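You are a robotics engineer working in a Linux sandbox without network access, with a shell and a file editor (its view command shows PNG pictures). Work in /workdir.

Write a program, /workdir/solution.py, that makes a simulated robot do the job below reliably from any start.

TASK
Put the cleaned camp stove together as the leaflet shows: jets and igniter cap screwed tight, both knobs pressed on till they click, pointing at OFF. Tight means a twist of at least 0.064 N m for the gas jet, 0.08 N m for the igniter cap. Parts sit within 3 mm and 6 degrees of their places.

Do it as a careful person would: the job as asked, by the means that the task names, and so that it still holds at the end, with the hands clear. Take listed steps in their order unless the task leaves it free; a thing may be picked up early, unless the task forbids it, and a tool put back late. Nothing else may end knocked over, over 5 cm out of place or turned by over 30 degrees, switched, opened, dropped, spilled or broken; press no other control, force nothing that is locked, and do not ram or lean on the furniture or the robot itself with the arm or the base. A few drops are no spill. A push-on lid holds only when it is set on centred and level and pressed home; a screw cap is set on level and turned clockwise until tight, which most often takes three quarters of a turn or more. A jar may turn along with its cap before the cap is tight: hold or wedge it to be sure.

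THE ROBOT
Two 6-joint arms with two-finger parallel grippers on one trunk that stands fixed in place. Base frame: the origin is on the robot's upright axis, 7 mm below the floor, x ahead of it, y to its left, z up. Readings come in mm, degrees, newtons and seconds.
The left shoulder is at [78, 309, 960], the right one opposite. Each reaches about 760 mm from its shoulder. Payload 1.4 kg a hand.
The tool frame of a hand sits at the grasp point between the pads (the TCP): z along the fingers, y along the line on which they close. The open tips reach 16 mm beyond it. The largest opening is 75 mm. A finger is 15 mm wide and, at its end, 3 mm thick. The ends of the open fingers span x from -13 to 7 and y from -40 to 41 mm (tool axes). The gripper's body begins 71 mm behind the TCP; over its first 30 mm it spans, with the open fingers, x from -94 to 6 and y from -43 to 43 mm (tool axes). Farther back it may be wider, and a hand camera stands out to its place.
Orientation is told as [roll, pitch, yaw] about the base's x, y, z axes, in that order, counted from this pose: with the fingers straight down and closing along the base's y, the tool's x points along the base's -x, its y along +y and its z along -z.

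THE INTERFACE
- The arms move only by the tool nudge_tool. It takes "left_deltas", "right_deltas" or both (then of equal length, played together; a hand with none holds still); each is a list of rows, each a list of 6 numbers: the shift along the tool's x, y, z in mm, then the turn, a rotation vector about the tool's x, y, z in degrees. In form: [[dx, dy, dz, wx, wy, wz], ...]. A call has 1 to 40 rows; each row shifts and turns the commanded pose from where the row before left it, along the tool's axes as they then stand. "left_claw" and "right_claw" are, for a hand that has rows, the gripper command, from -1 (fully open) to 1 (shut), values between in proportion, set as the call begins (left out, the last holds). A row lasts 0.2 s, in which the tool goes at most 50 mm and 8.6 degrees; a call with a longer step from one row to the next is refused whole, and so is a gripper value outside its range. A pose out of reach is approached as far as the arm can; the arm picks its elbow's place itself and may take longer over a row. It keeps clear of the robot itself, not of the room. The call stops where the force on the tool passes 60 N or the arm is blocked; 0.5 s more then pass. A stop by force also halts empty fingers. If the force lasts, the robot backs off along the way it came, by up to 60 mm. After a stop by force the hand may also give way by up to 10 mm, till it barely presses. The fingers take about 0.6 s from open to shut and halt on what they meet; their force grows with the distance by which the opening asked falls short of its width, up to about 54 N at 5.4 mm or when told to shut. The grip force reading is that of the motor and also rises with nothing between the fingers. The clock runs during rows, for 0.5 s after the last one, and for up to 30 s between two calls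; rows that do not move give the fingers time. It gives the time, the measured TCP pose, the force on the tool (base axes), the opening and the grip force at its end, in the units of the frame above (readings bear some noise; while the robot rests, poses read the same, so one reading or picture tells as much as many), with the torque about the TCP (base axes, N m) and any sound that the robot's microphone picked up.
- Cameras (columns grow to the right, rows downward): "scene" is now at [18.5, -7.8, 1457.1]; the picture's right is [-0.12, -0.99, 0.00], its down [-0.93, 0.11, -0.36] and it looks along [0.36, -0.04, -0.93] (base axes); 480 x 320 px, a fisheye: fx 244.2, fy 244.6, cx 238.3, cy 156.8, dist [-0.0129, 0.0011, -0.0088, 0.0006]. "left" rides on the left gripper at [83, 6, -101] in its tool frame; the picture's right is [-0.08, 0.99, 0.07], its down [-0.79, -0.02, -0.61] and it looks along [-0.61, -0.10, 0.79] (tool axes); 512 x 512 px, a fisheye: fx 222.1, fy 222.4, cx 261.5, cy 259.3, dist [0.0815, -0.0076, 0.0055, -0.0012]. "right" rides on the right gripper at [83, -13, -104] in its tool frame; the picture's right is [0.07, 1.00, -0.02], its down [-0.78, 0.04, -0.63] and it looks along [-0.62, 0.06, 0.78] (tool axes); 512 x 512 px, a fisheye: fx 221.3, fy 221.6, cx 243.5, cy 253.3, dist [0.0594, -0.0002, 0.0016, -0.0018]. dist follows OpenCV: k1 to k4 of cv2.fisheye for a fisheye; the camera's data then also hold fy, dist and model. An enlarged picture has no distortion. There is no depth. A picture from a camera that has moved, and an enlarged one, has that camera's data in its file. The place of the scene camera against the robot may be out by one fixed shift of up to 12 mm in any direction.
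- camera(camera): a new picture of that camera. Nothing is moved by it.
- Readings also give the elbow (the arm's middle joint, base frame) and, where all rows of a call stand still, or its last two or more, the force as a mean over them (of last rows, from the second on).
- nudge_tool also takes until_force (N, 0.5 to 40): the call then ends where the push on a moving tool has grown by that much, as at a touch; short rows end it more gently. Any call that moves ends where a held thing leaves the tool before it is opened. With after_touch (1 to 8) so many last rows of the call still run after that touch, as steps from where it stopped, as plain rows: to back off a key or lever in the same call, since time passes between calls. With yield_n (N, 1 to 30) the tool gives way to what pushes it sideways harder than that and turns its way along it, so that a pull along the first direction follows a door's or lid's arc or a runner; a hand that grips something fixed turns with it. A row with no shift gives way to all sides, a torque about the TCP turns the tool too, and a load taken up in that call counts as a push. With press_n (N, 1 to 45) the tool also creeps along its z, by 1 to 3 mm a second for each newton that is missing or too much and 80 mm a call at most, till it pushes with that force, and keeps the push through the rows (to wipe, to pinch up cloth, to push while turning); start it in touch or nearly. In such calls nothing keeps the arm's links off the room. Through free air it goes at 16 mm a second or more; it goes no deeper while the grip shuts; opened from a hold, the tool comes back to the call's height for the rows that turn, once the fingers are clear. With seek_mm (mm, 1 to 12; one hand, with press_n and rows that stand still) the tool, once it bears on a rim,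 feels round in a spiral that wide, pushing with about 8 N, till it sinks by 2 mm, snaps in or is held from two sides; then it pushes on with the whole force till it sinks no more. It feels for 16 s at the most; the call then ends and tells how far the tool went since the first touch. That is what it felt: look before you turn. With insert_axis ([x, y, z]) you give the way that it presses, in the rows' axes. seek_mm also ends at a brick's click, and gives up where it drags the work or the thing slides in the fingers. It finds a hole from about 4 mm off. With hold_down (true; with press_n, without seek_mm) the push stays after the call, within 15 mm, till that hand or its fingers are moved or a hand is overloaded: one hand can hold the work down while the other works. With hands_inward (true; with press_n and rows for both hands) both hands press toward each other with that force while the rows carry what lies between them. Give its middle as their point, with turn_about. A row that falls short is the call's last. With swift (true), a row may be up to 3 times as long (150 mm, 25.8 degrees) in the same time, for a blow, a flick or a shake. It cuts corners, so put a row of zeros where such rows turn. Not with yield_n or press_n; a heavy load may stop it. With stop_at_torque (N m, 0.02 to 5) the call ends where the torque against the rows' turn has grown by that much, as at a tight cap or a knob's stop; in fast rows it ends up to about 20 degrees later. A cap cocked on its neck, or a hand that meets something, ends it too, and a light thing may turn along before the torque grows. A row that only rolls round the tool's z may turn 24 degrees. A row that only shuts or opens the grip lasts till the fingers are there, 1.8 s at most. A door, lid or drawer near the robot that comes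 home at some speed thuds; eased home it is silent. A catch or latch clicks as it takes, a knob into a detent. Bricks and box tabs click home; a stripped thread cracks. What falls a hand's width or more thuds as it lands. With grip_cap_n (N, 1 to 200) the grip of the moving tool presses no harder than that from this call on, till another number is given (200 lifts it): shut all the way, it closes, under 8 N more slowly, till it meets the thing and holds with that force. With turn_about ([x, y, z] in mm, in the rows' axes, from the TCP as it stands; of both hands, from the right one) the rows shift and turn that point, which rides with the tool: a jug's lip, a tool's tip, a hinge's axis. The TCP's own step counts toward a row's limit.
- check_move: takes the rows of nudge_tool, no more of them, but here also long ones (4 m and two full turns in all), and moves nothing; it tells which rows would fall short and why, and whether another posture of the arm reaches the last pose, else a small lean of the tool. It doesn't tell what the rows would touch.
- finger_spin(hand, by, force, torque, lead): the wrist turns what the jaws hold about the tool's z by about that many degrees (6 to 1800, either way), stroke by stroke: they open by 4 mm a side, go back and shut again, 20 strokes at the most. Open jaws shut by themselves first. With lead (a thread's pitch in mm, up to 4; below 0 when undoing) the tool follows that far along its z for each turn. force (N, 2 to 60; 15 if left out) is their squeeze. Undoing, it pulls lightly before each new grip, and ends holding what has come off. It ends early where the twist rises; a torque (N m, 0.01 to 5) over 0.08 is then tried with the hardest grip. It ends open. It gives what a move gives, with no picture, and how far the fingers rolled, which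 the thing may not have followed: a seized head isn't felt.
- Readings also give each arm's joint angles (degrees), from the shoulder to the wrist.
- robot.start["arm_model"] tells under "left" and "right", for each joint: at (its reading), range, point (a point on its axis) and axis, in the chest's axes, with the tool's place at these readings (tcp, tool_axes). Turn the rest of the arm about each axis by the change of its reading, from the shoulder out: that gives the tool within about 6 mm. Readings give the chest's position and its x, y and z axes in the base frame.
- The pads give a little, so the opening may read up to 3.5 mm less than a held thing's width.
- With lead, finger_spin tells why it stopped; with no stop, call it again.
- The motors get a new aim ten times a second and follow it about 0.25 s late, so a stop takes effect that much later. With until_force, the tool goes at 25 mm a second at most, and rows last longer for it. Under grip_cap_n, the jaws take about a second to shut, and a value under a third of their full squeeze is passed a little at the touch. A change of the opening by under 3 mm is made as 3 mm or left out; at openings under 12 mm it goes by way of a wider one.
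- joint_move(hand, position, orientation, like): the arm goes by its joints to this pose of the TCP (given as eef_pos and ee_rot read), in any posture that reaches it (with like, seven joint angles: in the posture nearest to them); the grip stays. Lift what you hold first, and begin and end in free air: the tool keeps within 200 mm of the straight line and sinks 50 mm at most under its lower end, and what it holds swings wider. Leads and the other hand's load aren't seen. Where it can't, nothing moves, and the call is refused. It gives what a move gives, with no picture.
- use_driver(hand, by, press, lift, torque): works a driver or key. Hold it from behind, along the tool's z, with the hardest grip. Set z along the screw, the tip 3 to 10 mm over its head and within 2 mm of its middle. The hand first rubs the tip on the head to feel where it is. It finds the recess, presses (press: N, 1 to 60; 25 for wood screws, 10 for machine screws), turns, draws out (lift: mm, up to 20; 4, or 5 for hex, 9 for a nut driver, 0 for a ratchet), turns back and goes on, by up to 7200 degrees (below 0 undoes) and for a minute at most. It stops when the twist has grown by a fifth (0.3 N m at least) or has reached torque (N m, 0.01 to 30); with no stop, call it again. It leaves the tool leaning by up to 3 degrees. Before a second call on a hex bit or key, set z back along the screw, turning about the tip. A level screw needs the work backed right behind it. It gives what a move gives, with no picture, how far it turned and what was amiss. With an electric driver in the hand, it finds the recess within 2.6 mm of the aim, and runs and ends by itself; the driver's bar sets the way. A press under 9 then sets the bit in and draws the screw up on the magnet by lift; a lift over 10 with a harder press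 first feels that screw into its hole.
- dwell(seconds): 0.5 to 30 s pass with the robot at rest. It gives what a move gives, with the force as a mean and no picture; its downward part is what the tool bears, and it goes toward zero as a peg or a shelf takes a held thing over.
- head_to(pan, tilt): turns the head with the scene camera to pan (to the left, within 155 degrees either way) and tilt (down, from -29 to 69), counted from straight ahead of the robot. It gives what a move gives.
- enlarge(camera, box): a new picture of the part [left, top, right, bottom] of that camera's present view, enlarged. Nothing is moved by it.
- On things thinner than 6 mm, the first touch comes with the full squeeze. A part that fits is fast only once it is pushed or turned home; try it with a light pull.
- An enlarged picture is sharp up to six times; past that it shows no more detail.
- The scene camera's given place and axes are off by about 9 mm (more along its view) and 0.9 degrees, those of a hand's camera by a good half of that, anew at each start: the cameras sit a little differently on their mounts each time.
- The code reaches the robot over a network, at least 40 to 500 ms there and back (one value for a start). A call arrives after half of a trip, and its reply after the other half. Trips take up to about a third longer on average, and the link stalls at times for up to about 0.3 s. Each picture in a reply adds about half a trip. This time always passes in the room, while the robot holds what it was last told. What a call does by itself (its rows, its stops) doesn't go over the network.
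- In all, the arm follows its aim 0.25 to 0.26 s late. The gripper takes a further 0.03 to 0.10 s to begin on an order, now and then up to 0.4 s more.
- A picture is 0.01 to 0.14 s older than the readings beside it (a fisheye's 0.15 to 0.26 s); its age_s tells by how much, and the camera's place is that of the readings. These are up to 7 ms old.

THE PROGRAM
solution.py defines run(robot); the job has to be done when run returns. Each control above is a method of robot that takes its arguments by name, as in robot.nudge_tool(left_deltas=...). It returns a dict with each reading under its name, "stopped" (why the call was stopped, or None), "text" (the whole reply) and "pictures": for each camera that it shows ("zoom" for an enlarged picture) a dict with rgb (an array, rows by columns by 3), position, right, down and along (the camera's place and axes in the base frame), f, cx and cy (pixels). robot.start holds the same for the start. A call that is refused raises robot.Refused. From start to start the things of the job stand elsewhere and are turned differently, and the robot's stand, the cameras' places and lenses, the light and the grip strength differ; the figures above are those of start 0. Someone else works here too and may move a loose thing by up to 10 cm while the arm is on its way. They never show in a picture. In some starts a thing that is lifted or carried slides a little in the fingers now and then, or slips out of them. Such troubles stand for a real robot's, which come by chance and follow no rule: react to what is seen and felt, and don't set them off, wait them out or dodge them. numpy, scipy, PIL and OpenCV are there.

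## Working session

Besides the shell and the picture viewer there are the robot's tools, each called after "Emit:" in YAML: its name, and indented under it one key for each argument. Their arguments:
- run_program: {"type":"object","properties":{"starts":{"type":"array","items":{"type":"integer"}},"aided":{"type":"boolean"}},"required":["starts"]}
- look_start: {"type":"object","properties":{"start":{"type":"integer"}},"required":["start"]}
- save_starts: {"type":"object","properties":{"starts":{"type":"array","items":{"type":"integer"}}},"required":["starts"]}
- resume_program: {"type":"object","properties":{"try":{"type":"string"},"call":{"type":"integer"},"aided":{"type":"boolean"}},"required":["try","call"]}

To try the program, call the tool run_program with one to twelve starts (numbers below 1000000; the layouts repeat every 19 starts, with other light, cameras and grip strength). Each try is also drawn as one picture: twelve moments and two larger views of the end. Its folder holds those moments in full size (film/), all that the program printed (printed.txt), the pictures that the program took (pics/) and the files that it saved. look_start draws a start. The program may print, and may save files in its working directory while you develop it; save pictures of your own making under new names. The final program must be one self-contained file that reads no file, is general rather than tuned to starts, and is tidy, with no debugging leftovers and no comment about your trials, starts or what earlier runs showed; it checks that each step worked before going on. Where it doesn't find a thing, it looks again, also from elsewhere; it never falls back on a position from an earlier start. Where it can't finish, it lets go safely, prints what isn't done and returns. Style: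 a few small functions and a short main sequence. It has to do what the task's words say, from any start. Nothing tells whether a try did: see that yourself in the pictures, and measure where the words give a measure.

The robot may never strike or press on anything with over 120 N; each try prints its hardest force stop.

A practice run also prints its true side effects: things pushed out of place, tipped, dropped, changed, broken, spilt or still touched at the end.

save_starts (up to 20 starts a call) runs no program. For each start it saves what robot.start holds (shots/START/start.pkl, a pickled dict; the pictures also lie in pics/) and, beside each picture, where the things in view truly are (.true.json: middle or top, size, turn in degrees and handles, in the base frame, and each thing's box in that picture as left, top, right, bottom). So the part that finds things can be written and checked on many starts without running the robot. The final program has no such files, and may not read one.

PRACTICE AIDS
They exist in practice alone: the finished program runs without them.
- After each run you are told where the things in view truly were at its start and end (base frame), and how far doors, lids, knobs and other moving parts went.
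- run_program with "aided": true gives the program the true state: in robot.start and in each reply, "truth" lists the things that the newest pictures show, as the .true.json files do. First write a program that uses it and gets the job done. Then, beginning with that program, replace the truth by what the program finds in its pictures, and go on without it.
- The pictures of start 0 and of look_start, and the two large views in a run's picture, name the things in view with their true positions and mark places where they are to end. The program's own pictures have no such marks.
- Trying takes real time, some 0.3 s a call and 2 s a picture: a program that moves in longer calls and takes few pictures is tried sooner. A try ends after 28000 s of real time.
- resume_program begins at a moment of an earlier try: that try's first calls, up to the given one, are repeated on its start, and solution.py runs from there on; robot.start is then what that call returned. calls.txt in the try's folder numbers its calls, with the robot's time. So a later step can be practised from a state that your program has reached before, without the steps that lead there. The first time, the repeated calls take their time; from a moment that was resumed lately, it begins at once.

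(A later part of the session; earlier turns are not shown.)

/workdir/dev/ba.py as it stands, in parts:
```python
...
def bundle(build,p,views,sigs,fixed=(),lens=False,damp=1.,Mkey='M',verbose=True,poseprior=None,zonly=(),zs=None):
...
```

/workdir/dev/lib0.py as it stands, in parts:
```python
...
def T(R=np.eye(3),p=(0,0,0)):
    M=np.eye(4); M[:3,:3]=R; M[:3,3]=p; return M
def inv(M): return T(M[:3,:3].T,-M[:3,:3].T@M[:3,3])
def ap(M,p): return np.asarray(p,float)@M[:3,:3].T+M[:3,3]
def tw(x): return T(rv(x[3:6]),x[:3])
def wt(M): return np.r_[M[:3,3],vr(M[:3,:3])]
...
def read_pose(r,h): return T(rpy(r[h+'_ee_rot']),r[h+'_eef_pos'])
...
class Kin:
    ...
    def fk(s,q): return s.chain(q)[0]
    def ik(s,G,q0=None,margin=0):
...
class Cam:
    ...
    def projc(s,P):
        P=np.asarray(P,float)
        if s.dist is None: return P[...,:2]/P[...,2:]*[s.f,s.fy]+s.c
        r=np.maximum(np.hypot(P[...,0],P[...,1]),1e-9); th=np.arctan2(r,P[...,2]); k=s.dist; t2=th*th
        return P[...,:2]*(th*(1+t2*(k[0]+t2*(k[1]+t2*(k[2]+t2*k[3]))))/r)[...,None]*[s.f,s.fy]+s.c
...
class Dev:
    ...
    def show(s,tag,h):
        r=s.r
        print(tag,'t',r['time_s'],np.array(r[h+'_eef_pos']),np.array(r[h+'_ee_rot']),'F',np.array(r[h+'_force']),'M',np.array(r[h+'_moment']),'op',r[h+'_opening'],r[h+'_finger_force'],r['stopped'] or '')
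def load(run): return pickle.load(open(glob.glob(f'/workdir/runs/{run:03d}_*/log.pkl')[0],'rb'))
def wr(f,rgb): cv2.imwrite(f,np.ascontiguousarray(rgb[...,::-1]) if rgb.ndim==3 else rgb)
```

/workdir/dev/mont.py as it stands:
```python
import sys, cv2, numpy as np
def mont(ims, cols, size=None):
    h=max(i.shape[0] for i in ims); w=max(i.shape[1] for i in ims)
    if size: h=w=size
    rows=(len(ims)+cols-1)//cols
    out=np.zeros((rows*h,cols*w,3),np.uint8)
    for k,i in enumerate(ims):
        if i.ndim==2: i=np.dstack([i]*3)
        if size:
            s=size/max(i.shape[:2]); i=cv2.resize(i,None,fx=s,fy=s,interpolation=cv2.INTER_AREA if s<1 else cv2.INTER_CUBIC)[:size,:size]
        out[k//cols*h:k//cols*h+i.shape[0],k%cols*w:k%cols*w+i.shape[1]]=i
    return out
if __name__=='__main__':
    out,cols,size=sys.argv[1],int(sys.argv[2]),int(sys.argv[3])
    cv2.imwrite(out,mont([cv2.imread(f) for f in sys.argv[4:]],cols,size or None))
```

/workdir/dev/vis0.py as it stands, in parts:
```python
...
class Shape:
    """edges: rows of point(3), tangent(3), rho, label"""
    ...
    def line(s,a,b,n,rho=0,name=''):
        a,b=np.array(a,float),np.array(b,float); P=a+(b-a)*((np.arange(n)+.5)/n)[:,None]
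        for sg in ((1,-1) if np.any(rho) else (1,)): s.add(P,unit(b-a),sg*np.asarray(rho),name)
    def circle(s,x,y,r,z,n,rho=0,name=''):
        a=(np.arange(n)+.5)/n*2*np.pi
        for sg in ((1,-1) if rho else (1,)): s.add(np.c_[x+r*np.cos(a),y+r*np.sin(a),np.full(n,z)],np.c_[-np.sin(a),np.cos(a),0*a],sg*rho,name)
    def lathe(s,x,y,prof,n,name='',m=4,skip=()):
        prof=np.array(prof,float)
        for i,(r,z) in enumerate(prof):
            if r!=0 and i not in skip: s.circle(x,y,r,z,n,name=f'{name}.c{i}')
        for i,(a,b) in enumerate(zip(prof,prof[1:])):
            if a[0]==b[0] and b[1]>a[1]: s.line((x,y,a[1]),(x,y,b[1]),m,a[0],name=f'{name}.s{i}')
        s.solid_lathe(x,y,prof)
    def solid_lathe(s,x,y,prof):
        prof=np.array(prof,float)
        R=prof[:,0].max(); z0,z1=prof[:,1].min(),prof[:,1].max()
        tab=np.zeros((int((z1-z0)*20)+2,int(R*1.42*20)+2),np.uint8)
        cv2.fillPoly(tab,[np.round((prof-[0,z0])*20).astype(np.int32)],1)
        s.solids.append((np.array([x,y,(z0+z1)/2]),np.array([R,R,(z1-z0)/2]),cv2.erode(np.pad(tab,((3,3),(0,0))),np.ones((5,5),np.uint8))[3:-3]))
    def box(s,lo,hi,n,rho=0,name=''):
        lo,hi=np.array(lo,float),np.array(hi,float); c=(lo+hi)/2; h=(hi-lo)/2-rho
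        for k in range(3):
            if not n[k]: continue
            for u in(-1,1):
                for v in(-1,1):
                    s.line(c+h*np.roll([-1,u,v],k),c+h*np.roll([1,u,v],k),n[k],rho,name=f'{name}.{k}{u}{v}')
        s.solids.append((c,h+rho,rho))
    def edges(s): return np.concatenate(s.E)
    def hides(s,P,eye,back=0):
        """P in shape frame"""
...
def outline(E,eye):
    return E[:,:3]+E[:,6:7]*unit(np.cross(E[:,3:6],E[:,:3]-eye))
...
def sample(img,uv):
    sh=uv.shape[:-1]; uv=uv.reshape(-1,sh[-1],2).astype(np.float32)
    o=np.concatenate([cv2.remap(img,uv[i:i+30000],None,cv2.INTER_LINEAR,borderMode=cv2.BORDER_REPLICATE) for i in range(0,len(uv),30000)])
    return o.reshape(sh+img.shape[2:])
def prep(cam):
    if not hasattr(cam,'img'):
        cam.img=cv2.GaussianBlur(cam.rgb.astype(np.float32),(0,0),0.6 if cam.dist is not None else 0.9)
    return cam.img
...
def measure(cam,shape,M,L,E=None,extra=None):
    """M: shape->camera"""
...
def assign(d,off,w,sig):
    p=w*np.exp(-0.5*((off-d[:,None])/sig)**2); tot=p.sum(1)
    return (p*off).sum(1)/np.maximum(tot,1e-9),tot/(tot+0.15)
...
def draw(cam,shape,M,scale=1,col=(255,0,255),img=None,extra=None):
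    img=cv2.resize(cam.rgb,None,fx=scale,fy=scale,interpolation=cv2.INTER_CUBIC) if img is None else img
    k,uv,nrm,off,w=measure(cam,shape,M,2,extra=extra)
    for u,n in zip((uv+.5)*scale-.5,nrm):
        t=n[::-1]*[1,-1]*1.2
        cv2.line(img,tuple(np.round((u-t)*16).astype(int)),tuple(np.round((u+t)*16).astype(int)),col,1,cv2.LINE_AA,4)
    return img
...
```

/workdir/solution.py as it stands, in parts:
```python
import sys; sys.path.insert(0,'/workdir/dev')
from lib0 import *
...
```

View /tmp/m.png

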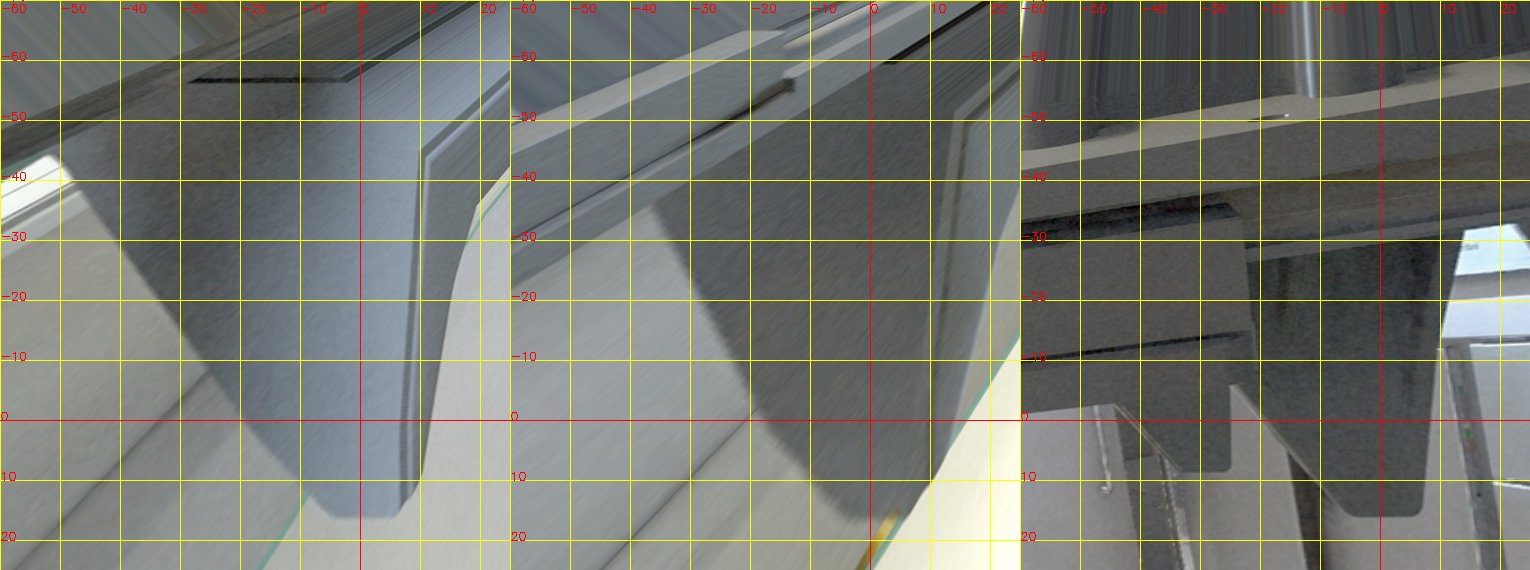

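```bash
cd /workdir/dev
cat >> vis0.py <<'E'
from scipy.spatial import ConvexHull
def _hull(s,V):
    V=np.array(V,float); eq=np.unique(ConvexHull(V).equations.round(4),axis=0); s.solids.append((None,None,eq))
Shape.hull=_hull
_old=Shape.hides
def _hides(s,P,eye,back=0):
    t=Shape(); t.solids=[x for x in s.solids if x[0] is not None]; out=_old(t,P,eye,back)
    d=eye-P; L=np.linalg.norm(d,axis=1); d=d/L[:,None]
    for c,h,eq in s.solids:
        if c is None:
            a=d@eq[:,:3].T; b=P@eq[:,:3].T+eq[:,3]+.08; a[np.abs(a)<1e-9]=1e-9; tt=-b/a
            out|=np.maximum(np.where(a<0,tt,-1e9).max(1),-back)<np.minimum(np.where(a>0,tt,1e9).min(1),L)
    return out
Shape.hides=_hides
def calib(run,views,h,Xfix=None):
    st=load(run)['start']; V=[v for v in views if v['run']==run and v['h']==h and v['sc']>.45 and (run!=8 or v['sc']>.54)]; K=Kin(st,h)
    X0=inv(read_pose(st,h))@Cam(st['pictures'][h]).T
    qq=lambda c,r:K.ik(c.T@inv(X0),np.array(r[h+'_joint angles'])[J])[0]
    Q=[qq(v['cams'][0],v['r']) for v in V]; S=V[0]['S']@T(p=[0,0,0 if run==8 else 3])
    def f(x): return np.r_[np.ravel([wt(inv(K.fk(q+x[:6])@X0@tw(x[6:12]))@S@tw(x[12:18])@inv(v['M']))/[.8,.8,.8,.15,.15,.15] for v,q in zip(V,Q)]),x/np.r_[[2]*6,[4]*3,[.4]*3,1,1,1,.01,.01,.4]]
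    x=least_squares(f,np.zeros(18)).x
    return (lambda c,r:K.fk(qq(c,r)+x[:6])@X0@tw(x[6:12])),X0@tw(x[6:12]),x
E
cat > /tmp/a.py <<'E'
import sys; sys.path.insert(0,'/workdir/dev')
from ba import *
from mont import mont
p,views=pickle.load(open('/tmp/views3.pkl','rb'))
views=[v for v in views if v['run']!=8 or v['sc']>.54]
for k in 'wh seath studh eh pegh pegs shh bossh'.split(): p[k]-=3.1
p['plt']=.5; p['rho']=4; p['bz']-=3
for v in views: v['M']=v['M']@T(p=[0,0,3.1])
pos='bx plx plf plb bf bb eSx eSy eLx eLy peg shx shy bw bz rho'.split(); shp=[k for k in p if k not in pos]
p=bundle(stove,p,views,[1.2,1,1,.8,.8,.7,.7,.7,.6,.6,.6,.6],zonly=shp,zs=1.5,fixed=['bx','plt'])
pickle.dump((p,views),open('/tmp/views4.pkl','wb'))
FP=dict(xf=7,xb=-6,sf=.04,sb=.8,t0=3,zk=-3,tk=7,t1=22,gap=0,cham=.7)
def fingers(p,op):
    s=Shape()
    for sg in(1,-1):
        loops=[]
        for z,t in((16,p['t0']),(p['zk'],p['tk']),(-40,p['t1'])):
            xf=p['xf']+p['sf']*(16-z); xb=p['xb']-p['sb']*(16-z); y=op/2+p['gap']
            loops.append(np.array([(xf,sg*y,z),(xf,sg*(y+t),z),(xb,sg*(y+t),z),(xb,sg*y,z)]))
        for i in range(4): s.line(loops[0][i],loops[0][(i+1)%4],(4,8)[i%2],name=f'tip{i}')
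        for j in(0,1):
            for i in range(4): s.line(loops[j][i],loops[j+1][i],16,name=f'e{j}{i}')
            s.hull(np.r_[loops[j],loops[j+1]])
    return s
import vis0
vis0.visible=lambda shape,E,eye:~shape.hides(outline(E,eye),eye,50)
L=load(8)['log']; data=[]
X={h:calib(8,views,h)[1] for h in('left','right')}
for l in L:
    if l['tag']=='fing' and l['box'] and l['r'][l['cam']+'_opening']>5: data.append((l['cam'],Cam(l['d']),l['r'][l['cam']+'_opening']))
fp=dict(FP); keys=['xb','sf','sb','t0','zk','tk','t1','gap']; M={h:inv(X[h]) for h in X}; M0=dict(M)
for sig in(12,8,6,5,4,3,3,2,2,1.5,1.5,1.5):
    ms=[measure(c,fingers(fp,op),M[h],3*sig) for h,c,op in data]
    tg=[assign(np.zeros(len(m[0])),m[3],m[4]**2,sig) for m in ms]
    def f(x):
        q={**fp,**{k:fp[k]+d for k,d in zip(keys,x[12:])}}; r=[]; Mh={'left':M['left']@tw(x[:6]),'right':M['right']@tw(x[6:12])}
        for (h,c,op),(k,uv,nrm,_,_),(t,w) in zip(data,ms,tg):
            r.append((((c.projc(ap(Mh[h],fingers(q,op).edges()[k,:3]))-uv)*nrm).sum(1)-t)*np.sqrt(w)/sig)
        return np.concatenate(r+[wt(inv(M0[h])@Mh[h])/[1,1,1,.03,.03,.03] for h in Mh]+[x[12:]*.5])
    x=least_squares(f,np.zeros(12+len(keys)),max_nfev=4).x
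    M={'left':M['left']@tw(x[:6]),'right':M['right']@tw(x[6:12])}; fp.update({k:fp[k]+d for k,d in zip(keys,x[12:])})
print({k:round(float(v),3) for k,v in fp.items()},[wt(inv(M0[h])@M[h]) for h in M])
o=[]
for i in(0,2,5,7):
    h,c,op=data[i]; c.rgb=(255*(c.rgb/255.)**.6).astype(np.uint8); o.append(draw(c,fingers(fp,op),M[h],1.4,(255,0,0))[::-1,::-1][250:650])
wr('/tmp/m.png',mont(o,2))
E
python3 /tmp/a.py
```

```text
0.621 {'bw': 164.88, 'bz': -44.42, 'bx': 82.0, 'plx': 157.95, 'plf': -72.91, 'plb': 69.22, 'plt': 0.5, 'bf': -134.71, 'bb': 72.18, 'rho': 4.24, 'wS': 21.3, 'wL': 25.35, 'wh': 8.22, 'wt': 3.85, 'wc': 1.49, 'seatr': 5.86, 'seath': 4.37, 'studr': 2.9, 'studh': 11.09, 'studc': 0.89, 'eSx': 22.4, 'eSy': 22.63, 'eLx': 26.21, 'eLy': 26.35, 'er': 2.48, 'eh': 26.03, 'ec': 1.73, 'peg': 54.24, 'pegr': 3.97, 'pegh': 9.18, 'pegs': 6.7, 'pegt': 1.47, 'shx': 81.91, 'shy': -105.96, 'shr': 2.97, 'shh': 11.74, 'shc': 0.99, 'bossr': 9.01, 'bossh': 8.92, 'bossc': 0.99}
{'xf': 7.0, 'xb': -6.899, 'sf': 0.023, 'sb': 0.703, 't0': 2.561, 'zk': -12.058, 'tk': 7.075, 't1': 18.2, 'gap': 0.424, 'cham': 0.7} [array([-2.07, -0.39, -5.22,  0.  , -0.01, -0.02]), array([-1.17,  0.58,  1.68, -0.04,  0.01,  0.05])]
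```

View /tmp/m.png

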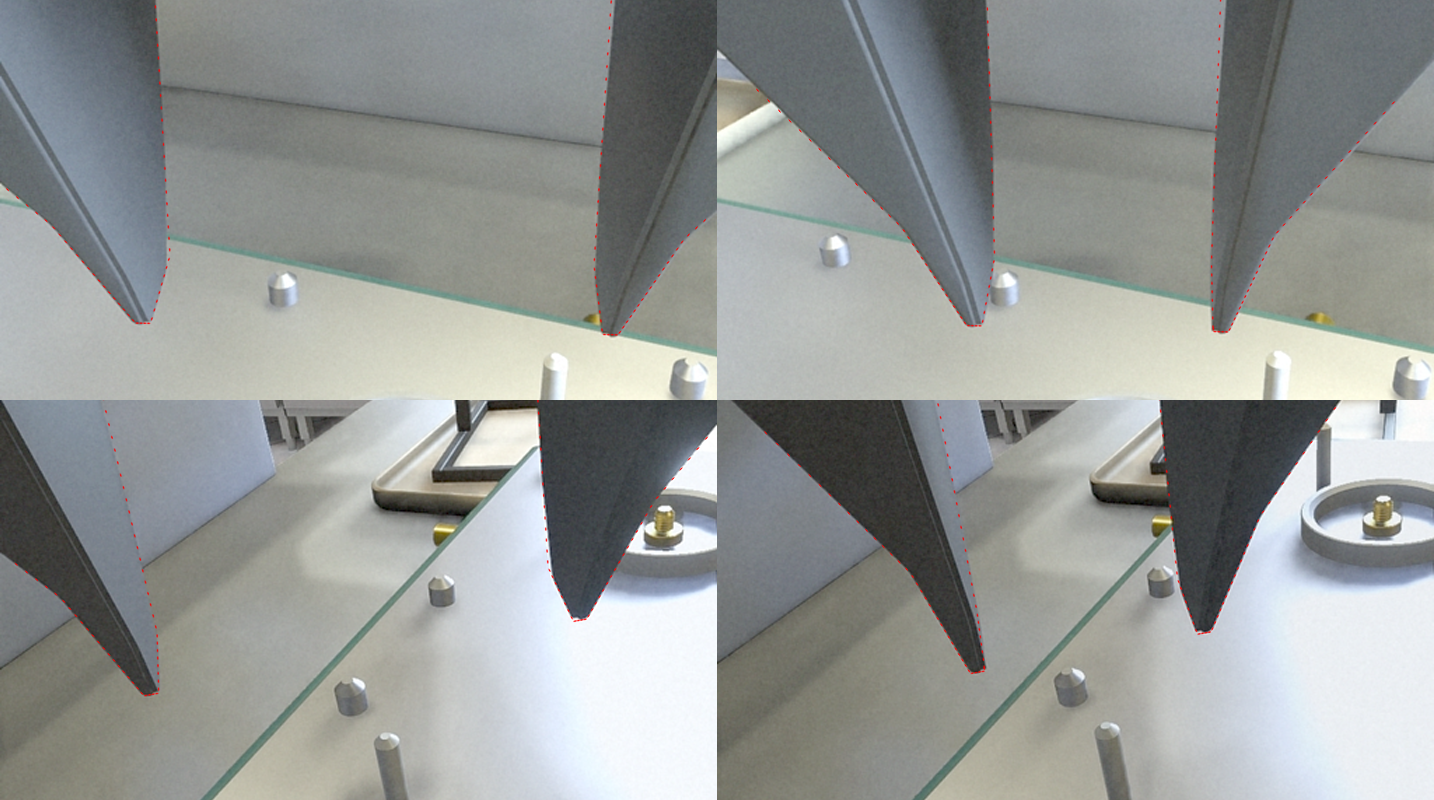

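```bash
cd /workdir/dev; cat > parts0.py <<'E'
from ba import *
def head(p):
    s=Shape(); R=p['R']; b=p['bore']
    s.lathe(0,0,[(b,0),(p['sr'],0),(p['sr'],p['sh']),(R,p['sh']),(R,p['H']),(b+p['ch'],p['H']),(b,p['H']-p['ch'])],60,'h',6)
    e=p['ed']/2**.5
    s.lathe(e,e,[(p['eh'],p['e0']),(p['er'],p['e0']),(p['er'],p['e1']),(p['eh'],p['e1'])],30,'e',2)
    return s
def ring(p):
    s=Shape(); R=p['R']; b=p['bore']
    s.lathe(0,0,[(b,0),(p['sr'],0),(p['sr'],p['sh']),(R,p['sh']),(R,p['top']),(p['hub'],p['top']),(p['hub'],p['H']-p['ch']),(p['hub']-p['ch'],p['H']),(b,p['H'])],60,'h',5)
    return s
def cap(p):
    s=Shape(); R=p['R']; r=p['rho']
    s.circle(0,0,R,0,60); s.circle(0,0,R-r,p['zs'],60,r); s.circle(0,0,R,p['zs'],30); s.line((0,0,0),(0,0,p['zs']),6,R)
    s.solid_lathe(0,0,[(0,0),(R,0),(R,p['zs']),(R-r*.3,p['zs']+r*.7),(R-r,p['zs']+r),(0,15.5)])
    return s
def knob(p):
    s=Shape(); R=p['R']
    s.lathe(0,0,[(0,0),(R,0),(R,p['h']-p['ch']),(R-p['cw'],p['h']),(0,p['h'])],50,'k',5)
    s.box((-p['w'],-p['l'],p['h']-2),(p['w'],p['l'],p['H']),(6,20,10),p['rho'])
    c=[(-p['aw'],p['a0'],p['H']),(p['aw'],p['a0'],p['H']),(0,p['a1'],p['H'])]
    for i in range(3): s.line(c[i],c[(i+1)%3],8)
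    return s
def jet(p):
    s=Shape(); s.lathe(0,0,[(0,0),(p['R'],0),(p['R'],p['zs']),(p['rt'],p['H']),(p['hole'],p['H']),(0,p['H'])],30,'j',10); return s
def ign(p):
    s=Shape(); s.lathe(0,0,[(0,0),(p['R'],0),(p['R'],p['zs']),(p['rt'],p['H']),(0,p['H'])],50,'j',10); return s
def supp(p):
    s=Shape(); o=p['o']
    for k in range(4):
        R=rv([0,0,90*k])
        for lo,hi,n in (((o-p['bar'],-o,0),(o,o,p['bh']),(0,30,2)),((o-p['post'],-p['t'],p['bh']),(o-p['ins'],p['t'],p['H']),(0,0,12)),((p['tip'],-p['t'],p['z0']),(o-p['ins'],p['t'],p['H']),(10,2,4))):
            a,b=R@lo,R@hi; s.box(np.minimum(a,b),np.maximum(a,b),np.abs(R@n).round().astype(int))
    return s
PP={'small burner head':(head,dict(R=23.5,bore=12,sr=17,sh=7,H=21,ch=1,ed=31.8,eh=3.5,er=9,e0=13,e1=18)),
'large burner head':(head,dict(R=29,bore=15.5,sr=21,sh=7,H=21,ch=1,ed=37.2,eh=3.5,er=9,e0=13,e1=18)),
'small flame ring':(ring,dict(R=23.5,bore=7,sr=12,sh=7,top=16,hub=12,H=22,ch=1.3)),
'large flame ring':(ring,dict(R=29,bore=7,sr=15,sh=7,top=16,hub=12,H=22,ch=1.3)),
'small burner cap':(cap,dict(R=23.5,zs=11,rho=1.)),'large burner cap':(cap,dict(R=29,zs=11,rho=1.)),
'gas knob':(knob,dict(R=17,h=12,ch=2,cw=2,w=5.5,l=15,H=27,rho=1.5,aw=3.5,a0=3,a1=13.5)),
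'gas jet':(jet,dict(R=6.7,zs=13.5,rt=4.5,H=16,hole=.8)),'igniter cap':(ign,dict(R=12.6,zs=18.5,rt=11.5,H=20)),
'pan support':(supp,dict(o=65,bar=6,bh=6,post=6.5,ins=.1,t=2,H=54,tip=34,z0=42))}
E
cat > /tmp/a.py <<'E'
import sys; sys.path.insert(0,'/workdir/dev')
from parts0 import *
from mont import mont
p,views=pickle.load(open('/tmp/views4.pkl','rb'))
L=load(7)['log']; C={h:calib(7,views,h)[0] for h in('left','right')}; out=[]; PV={}
for name,(b,pp) in PP.items():
    V=[]
    for l in L:
        if l['tag']==name and l['box']:
            h=l['cam']; t=[t for t in L[0]['truth'] if t['name']==name and (t['centre'][1]>0)==(h=='left')][0]
            c=Cam(l['d']); M=inv(C[h](c,l['r']))@T(rv([0,0,t['yaw']]),t['centre'][:2]+[t['foot_top_z'][0]])
            if 'head' in name: M=M@T(p=[-3.5,-3.5,0])
            sh=b(pp); E=sh.edges(); k,uv,nrm,_,_=measure(c,sh,M,2); P=outline(E[k],inv(M)[:3,3])
            g=np.linalg.norm([cv2.Sobel(np.log(prep(c)+20),-1,a,1-a) for a in(0,1)],axis=(0,3)); g=cv2.GaussianBlur((g/(g+1)).astype(np.float32),(0,0),2)
            d=np.array([(x,y,0) for x in np.arange(-8,8.1,.4) for y in np.arange(-8,8.1,.4)])
            d=d[sample(g,c.projc(ap(M,P[None]+d[:,None]))).mean(1).argmax()]
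            V.append(dict(run=7,h=h,cams=[c],M=M@T(p=d)))
    print(name,end=' ')
    pr=np.array([1,1,1,3000,3000,1.])
    q=bundle(b,pp,V,[1]*4,fixed=list(pp),zs=4,poseprior=pr+[0,0,300,0,0,0],verbose=False)
    for zs in(4,3,2,1.3): q=bundle(b,q,V,[1]*4,fixed=['H','o']+([] if name in('gas jet','igniter cap') else ['R'])+(['ch','rho','cw','hole','t'] if zs>2 else []),zs=zs,poseprior=pr*10+[0,0,1e5*(name in('gas jet','igniter cap')),0,0,0],verbose=zs<2,damp=30)
    v=V[0]; uv=measure(v['cams'][0],b(q),v['M'],2)[1]; lo,hi=uv.min(0)-10,uv.max(0)+10; sc=380/max(hi-lo)
    c=v['cams'][0]; c.rgb=(255*(c.rgb/255.)**.7).astype(np.uint8)
    lo=np.maximum(lo*sc,0).astype(int); out.append(draw(c,b(q),v['M'],sc,(0,0,255))[lo[1]:lo[1]+380,lo[0]:lo[0]+380][::-1,::-1])
wr('/tmp/m.png',mont(out,5))
E
python3 /tmp/a.py
```

```text
small burner head 0.765 {'R': 23.5, 'bore': 12.65, 'sr': 17.0, 'sh': 8.36, 'H': 21.0, 'ch': 1.49, 'ed': 31.92, 'eh': 3.87, 'er': 8.95, 'e0': 12.34, 'e1': 17.72}
large burner head 0.651 {'R': 29.0, 'bore': 16.55, 'sr': 21.0, 'sh': 7.76, 'H': 21.0, 'ch': 1.55, 'ed': 37.34, 'eh': 3.78, 'er': 8.88, 'e0': 12.61, 'e1': 18.14}
small flame ring 0.761 {'R': 23.5, 'bore': 8.24, 'sr': 12.0, 'sh': 6.32, 'top': 15.93, 'hub': 13.21, 'H': 22.0, 'ch': 1.52}
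large flame ring 0.38 {'R': 29.0, 'bore': 8.37, 'sr': 14.35, 'sh': 16.13, 'top': 16.21, 'hub': 11.56, 'H': 22.0, 'ch': -0.03}
small burner cap 0.755 {'R': 23.5, 'zs': 12.14, 'rho': -0.01}
large burner cap 0.781 {'R': 29.0, 'zs': 11.68, 'rho': 0.0}
gas knob 0.686 {'R': 17.0, 'h': 13.32, 'ch': 2.61, 'cw': 1.86, 'w': 6.03, 'l': 16.02, 'H': 27.0, 'rho': 2.43, 'aw': 3.98, 'a0': 1.92, 'a1': 15.1}
gas jet 0.749 {'R': 6.83, 'zs': 13.85, 'rt': 4.88, 'H': 16.0, 'hole': 0.81}
igniter cap 0.679 {'R': 12.72, 'zs': 17.7, 'rt': 10.8, 'H': 20.0}
pan support 0.727 {'o': 65.0, 'bar': 5.41, 'bh': 7.92, 'post': 8.62, 'ins': 0.18, 't': 2.66, 'H': 54.0, 'tip': 33.62, 'z0': 39.54}
```

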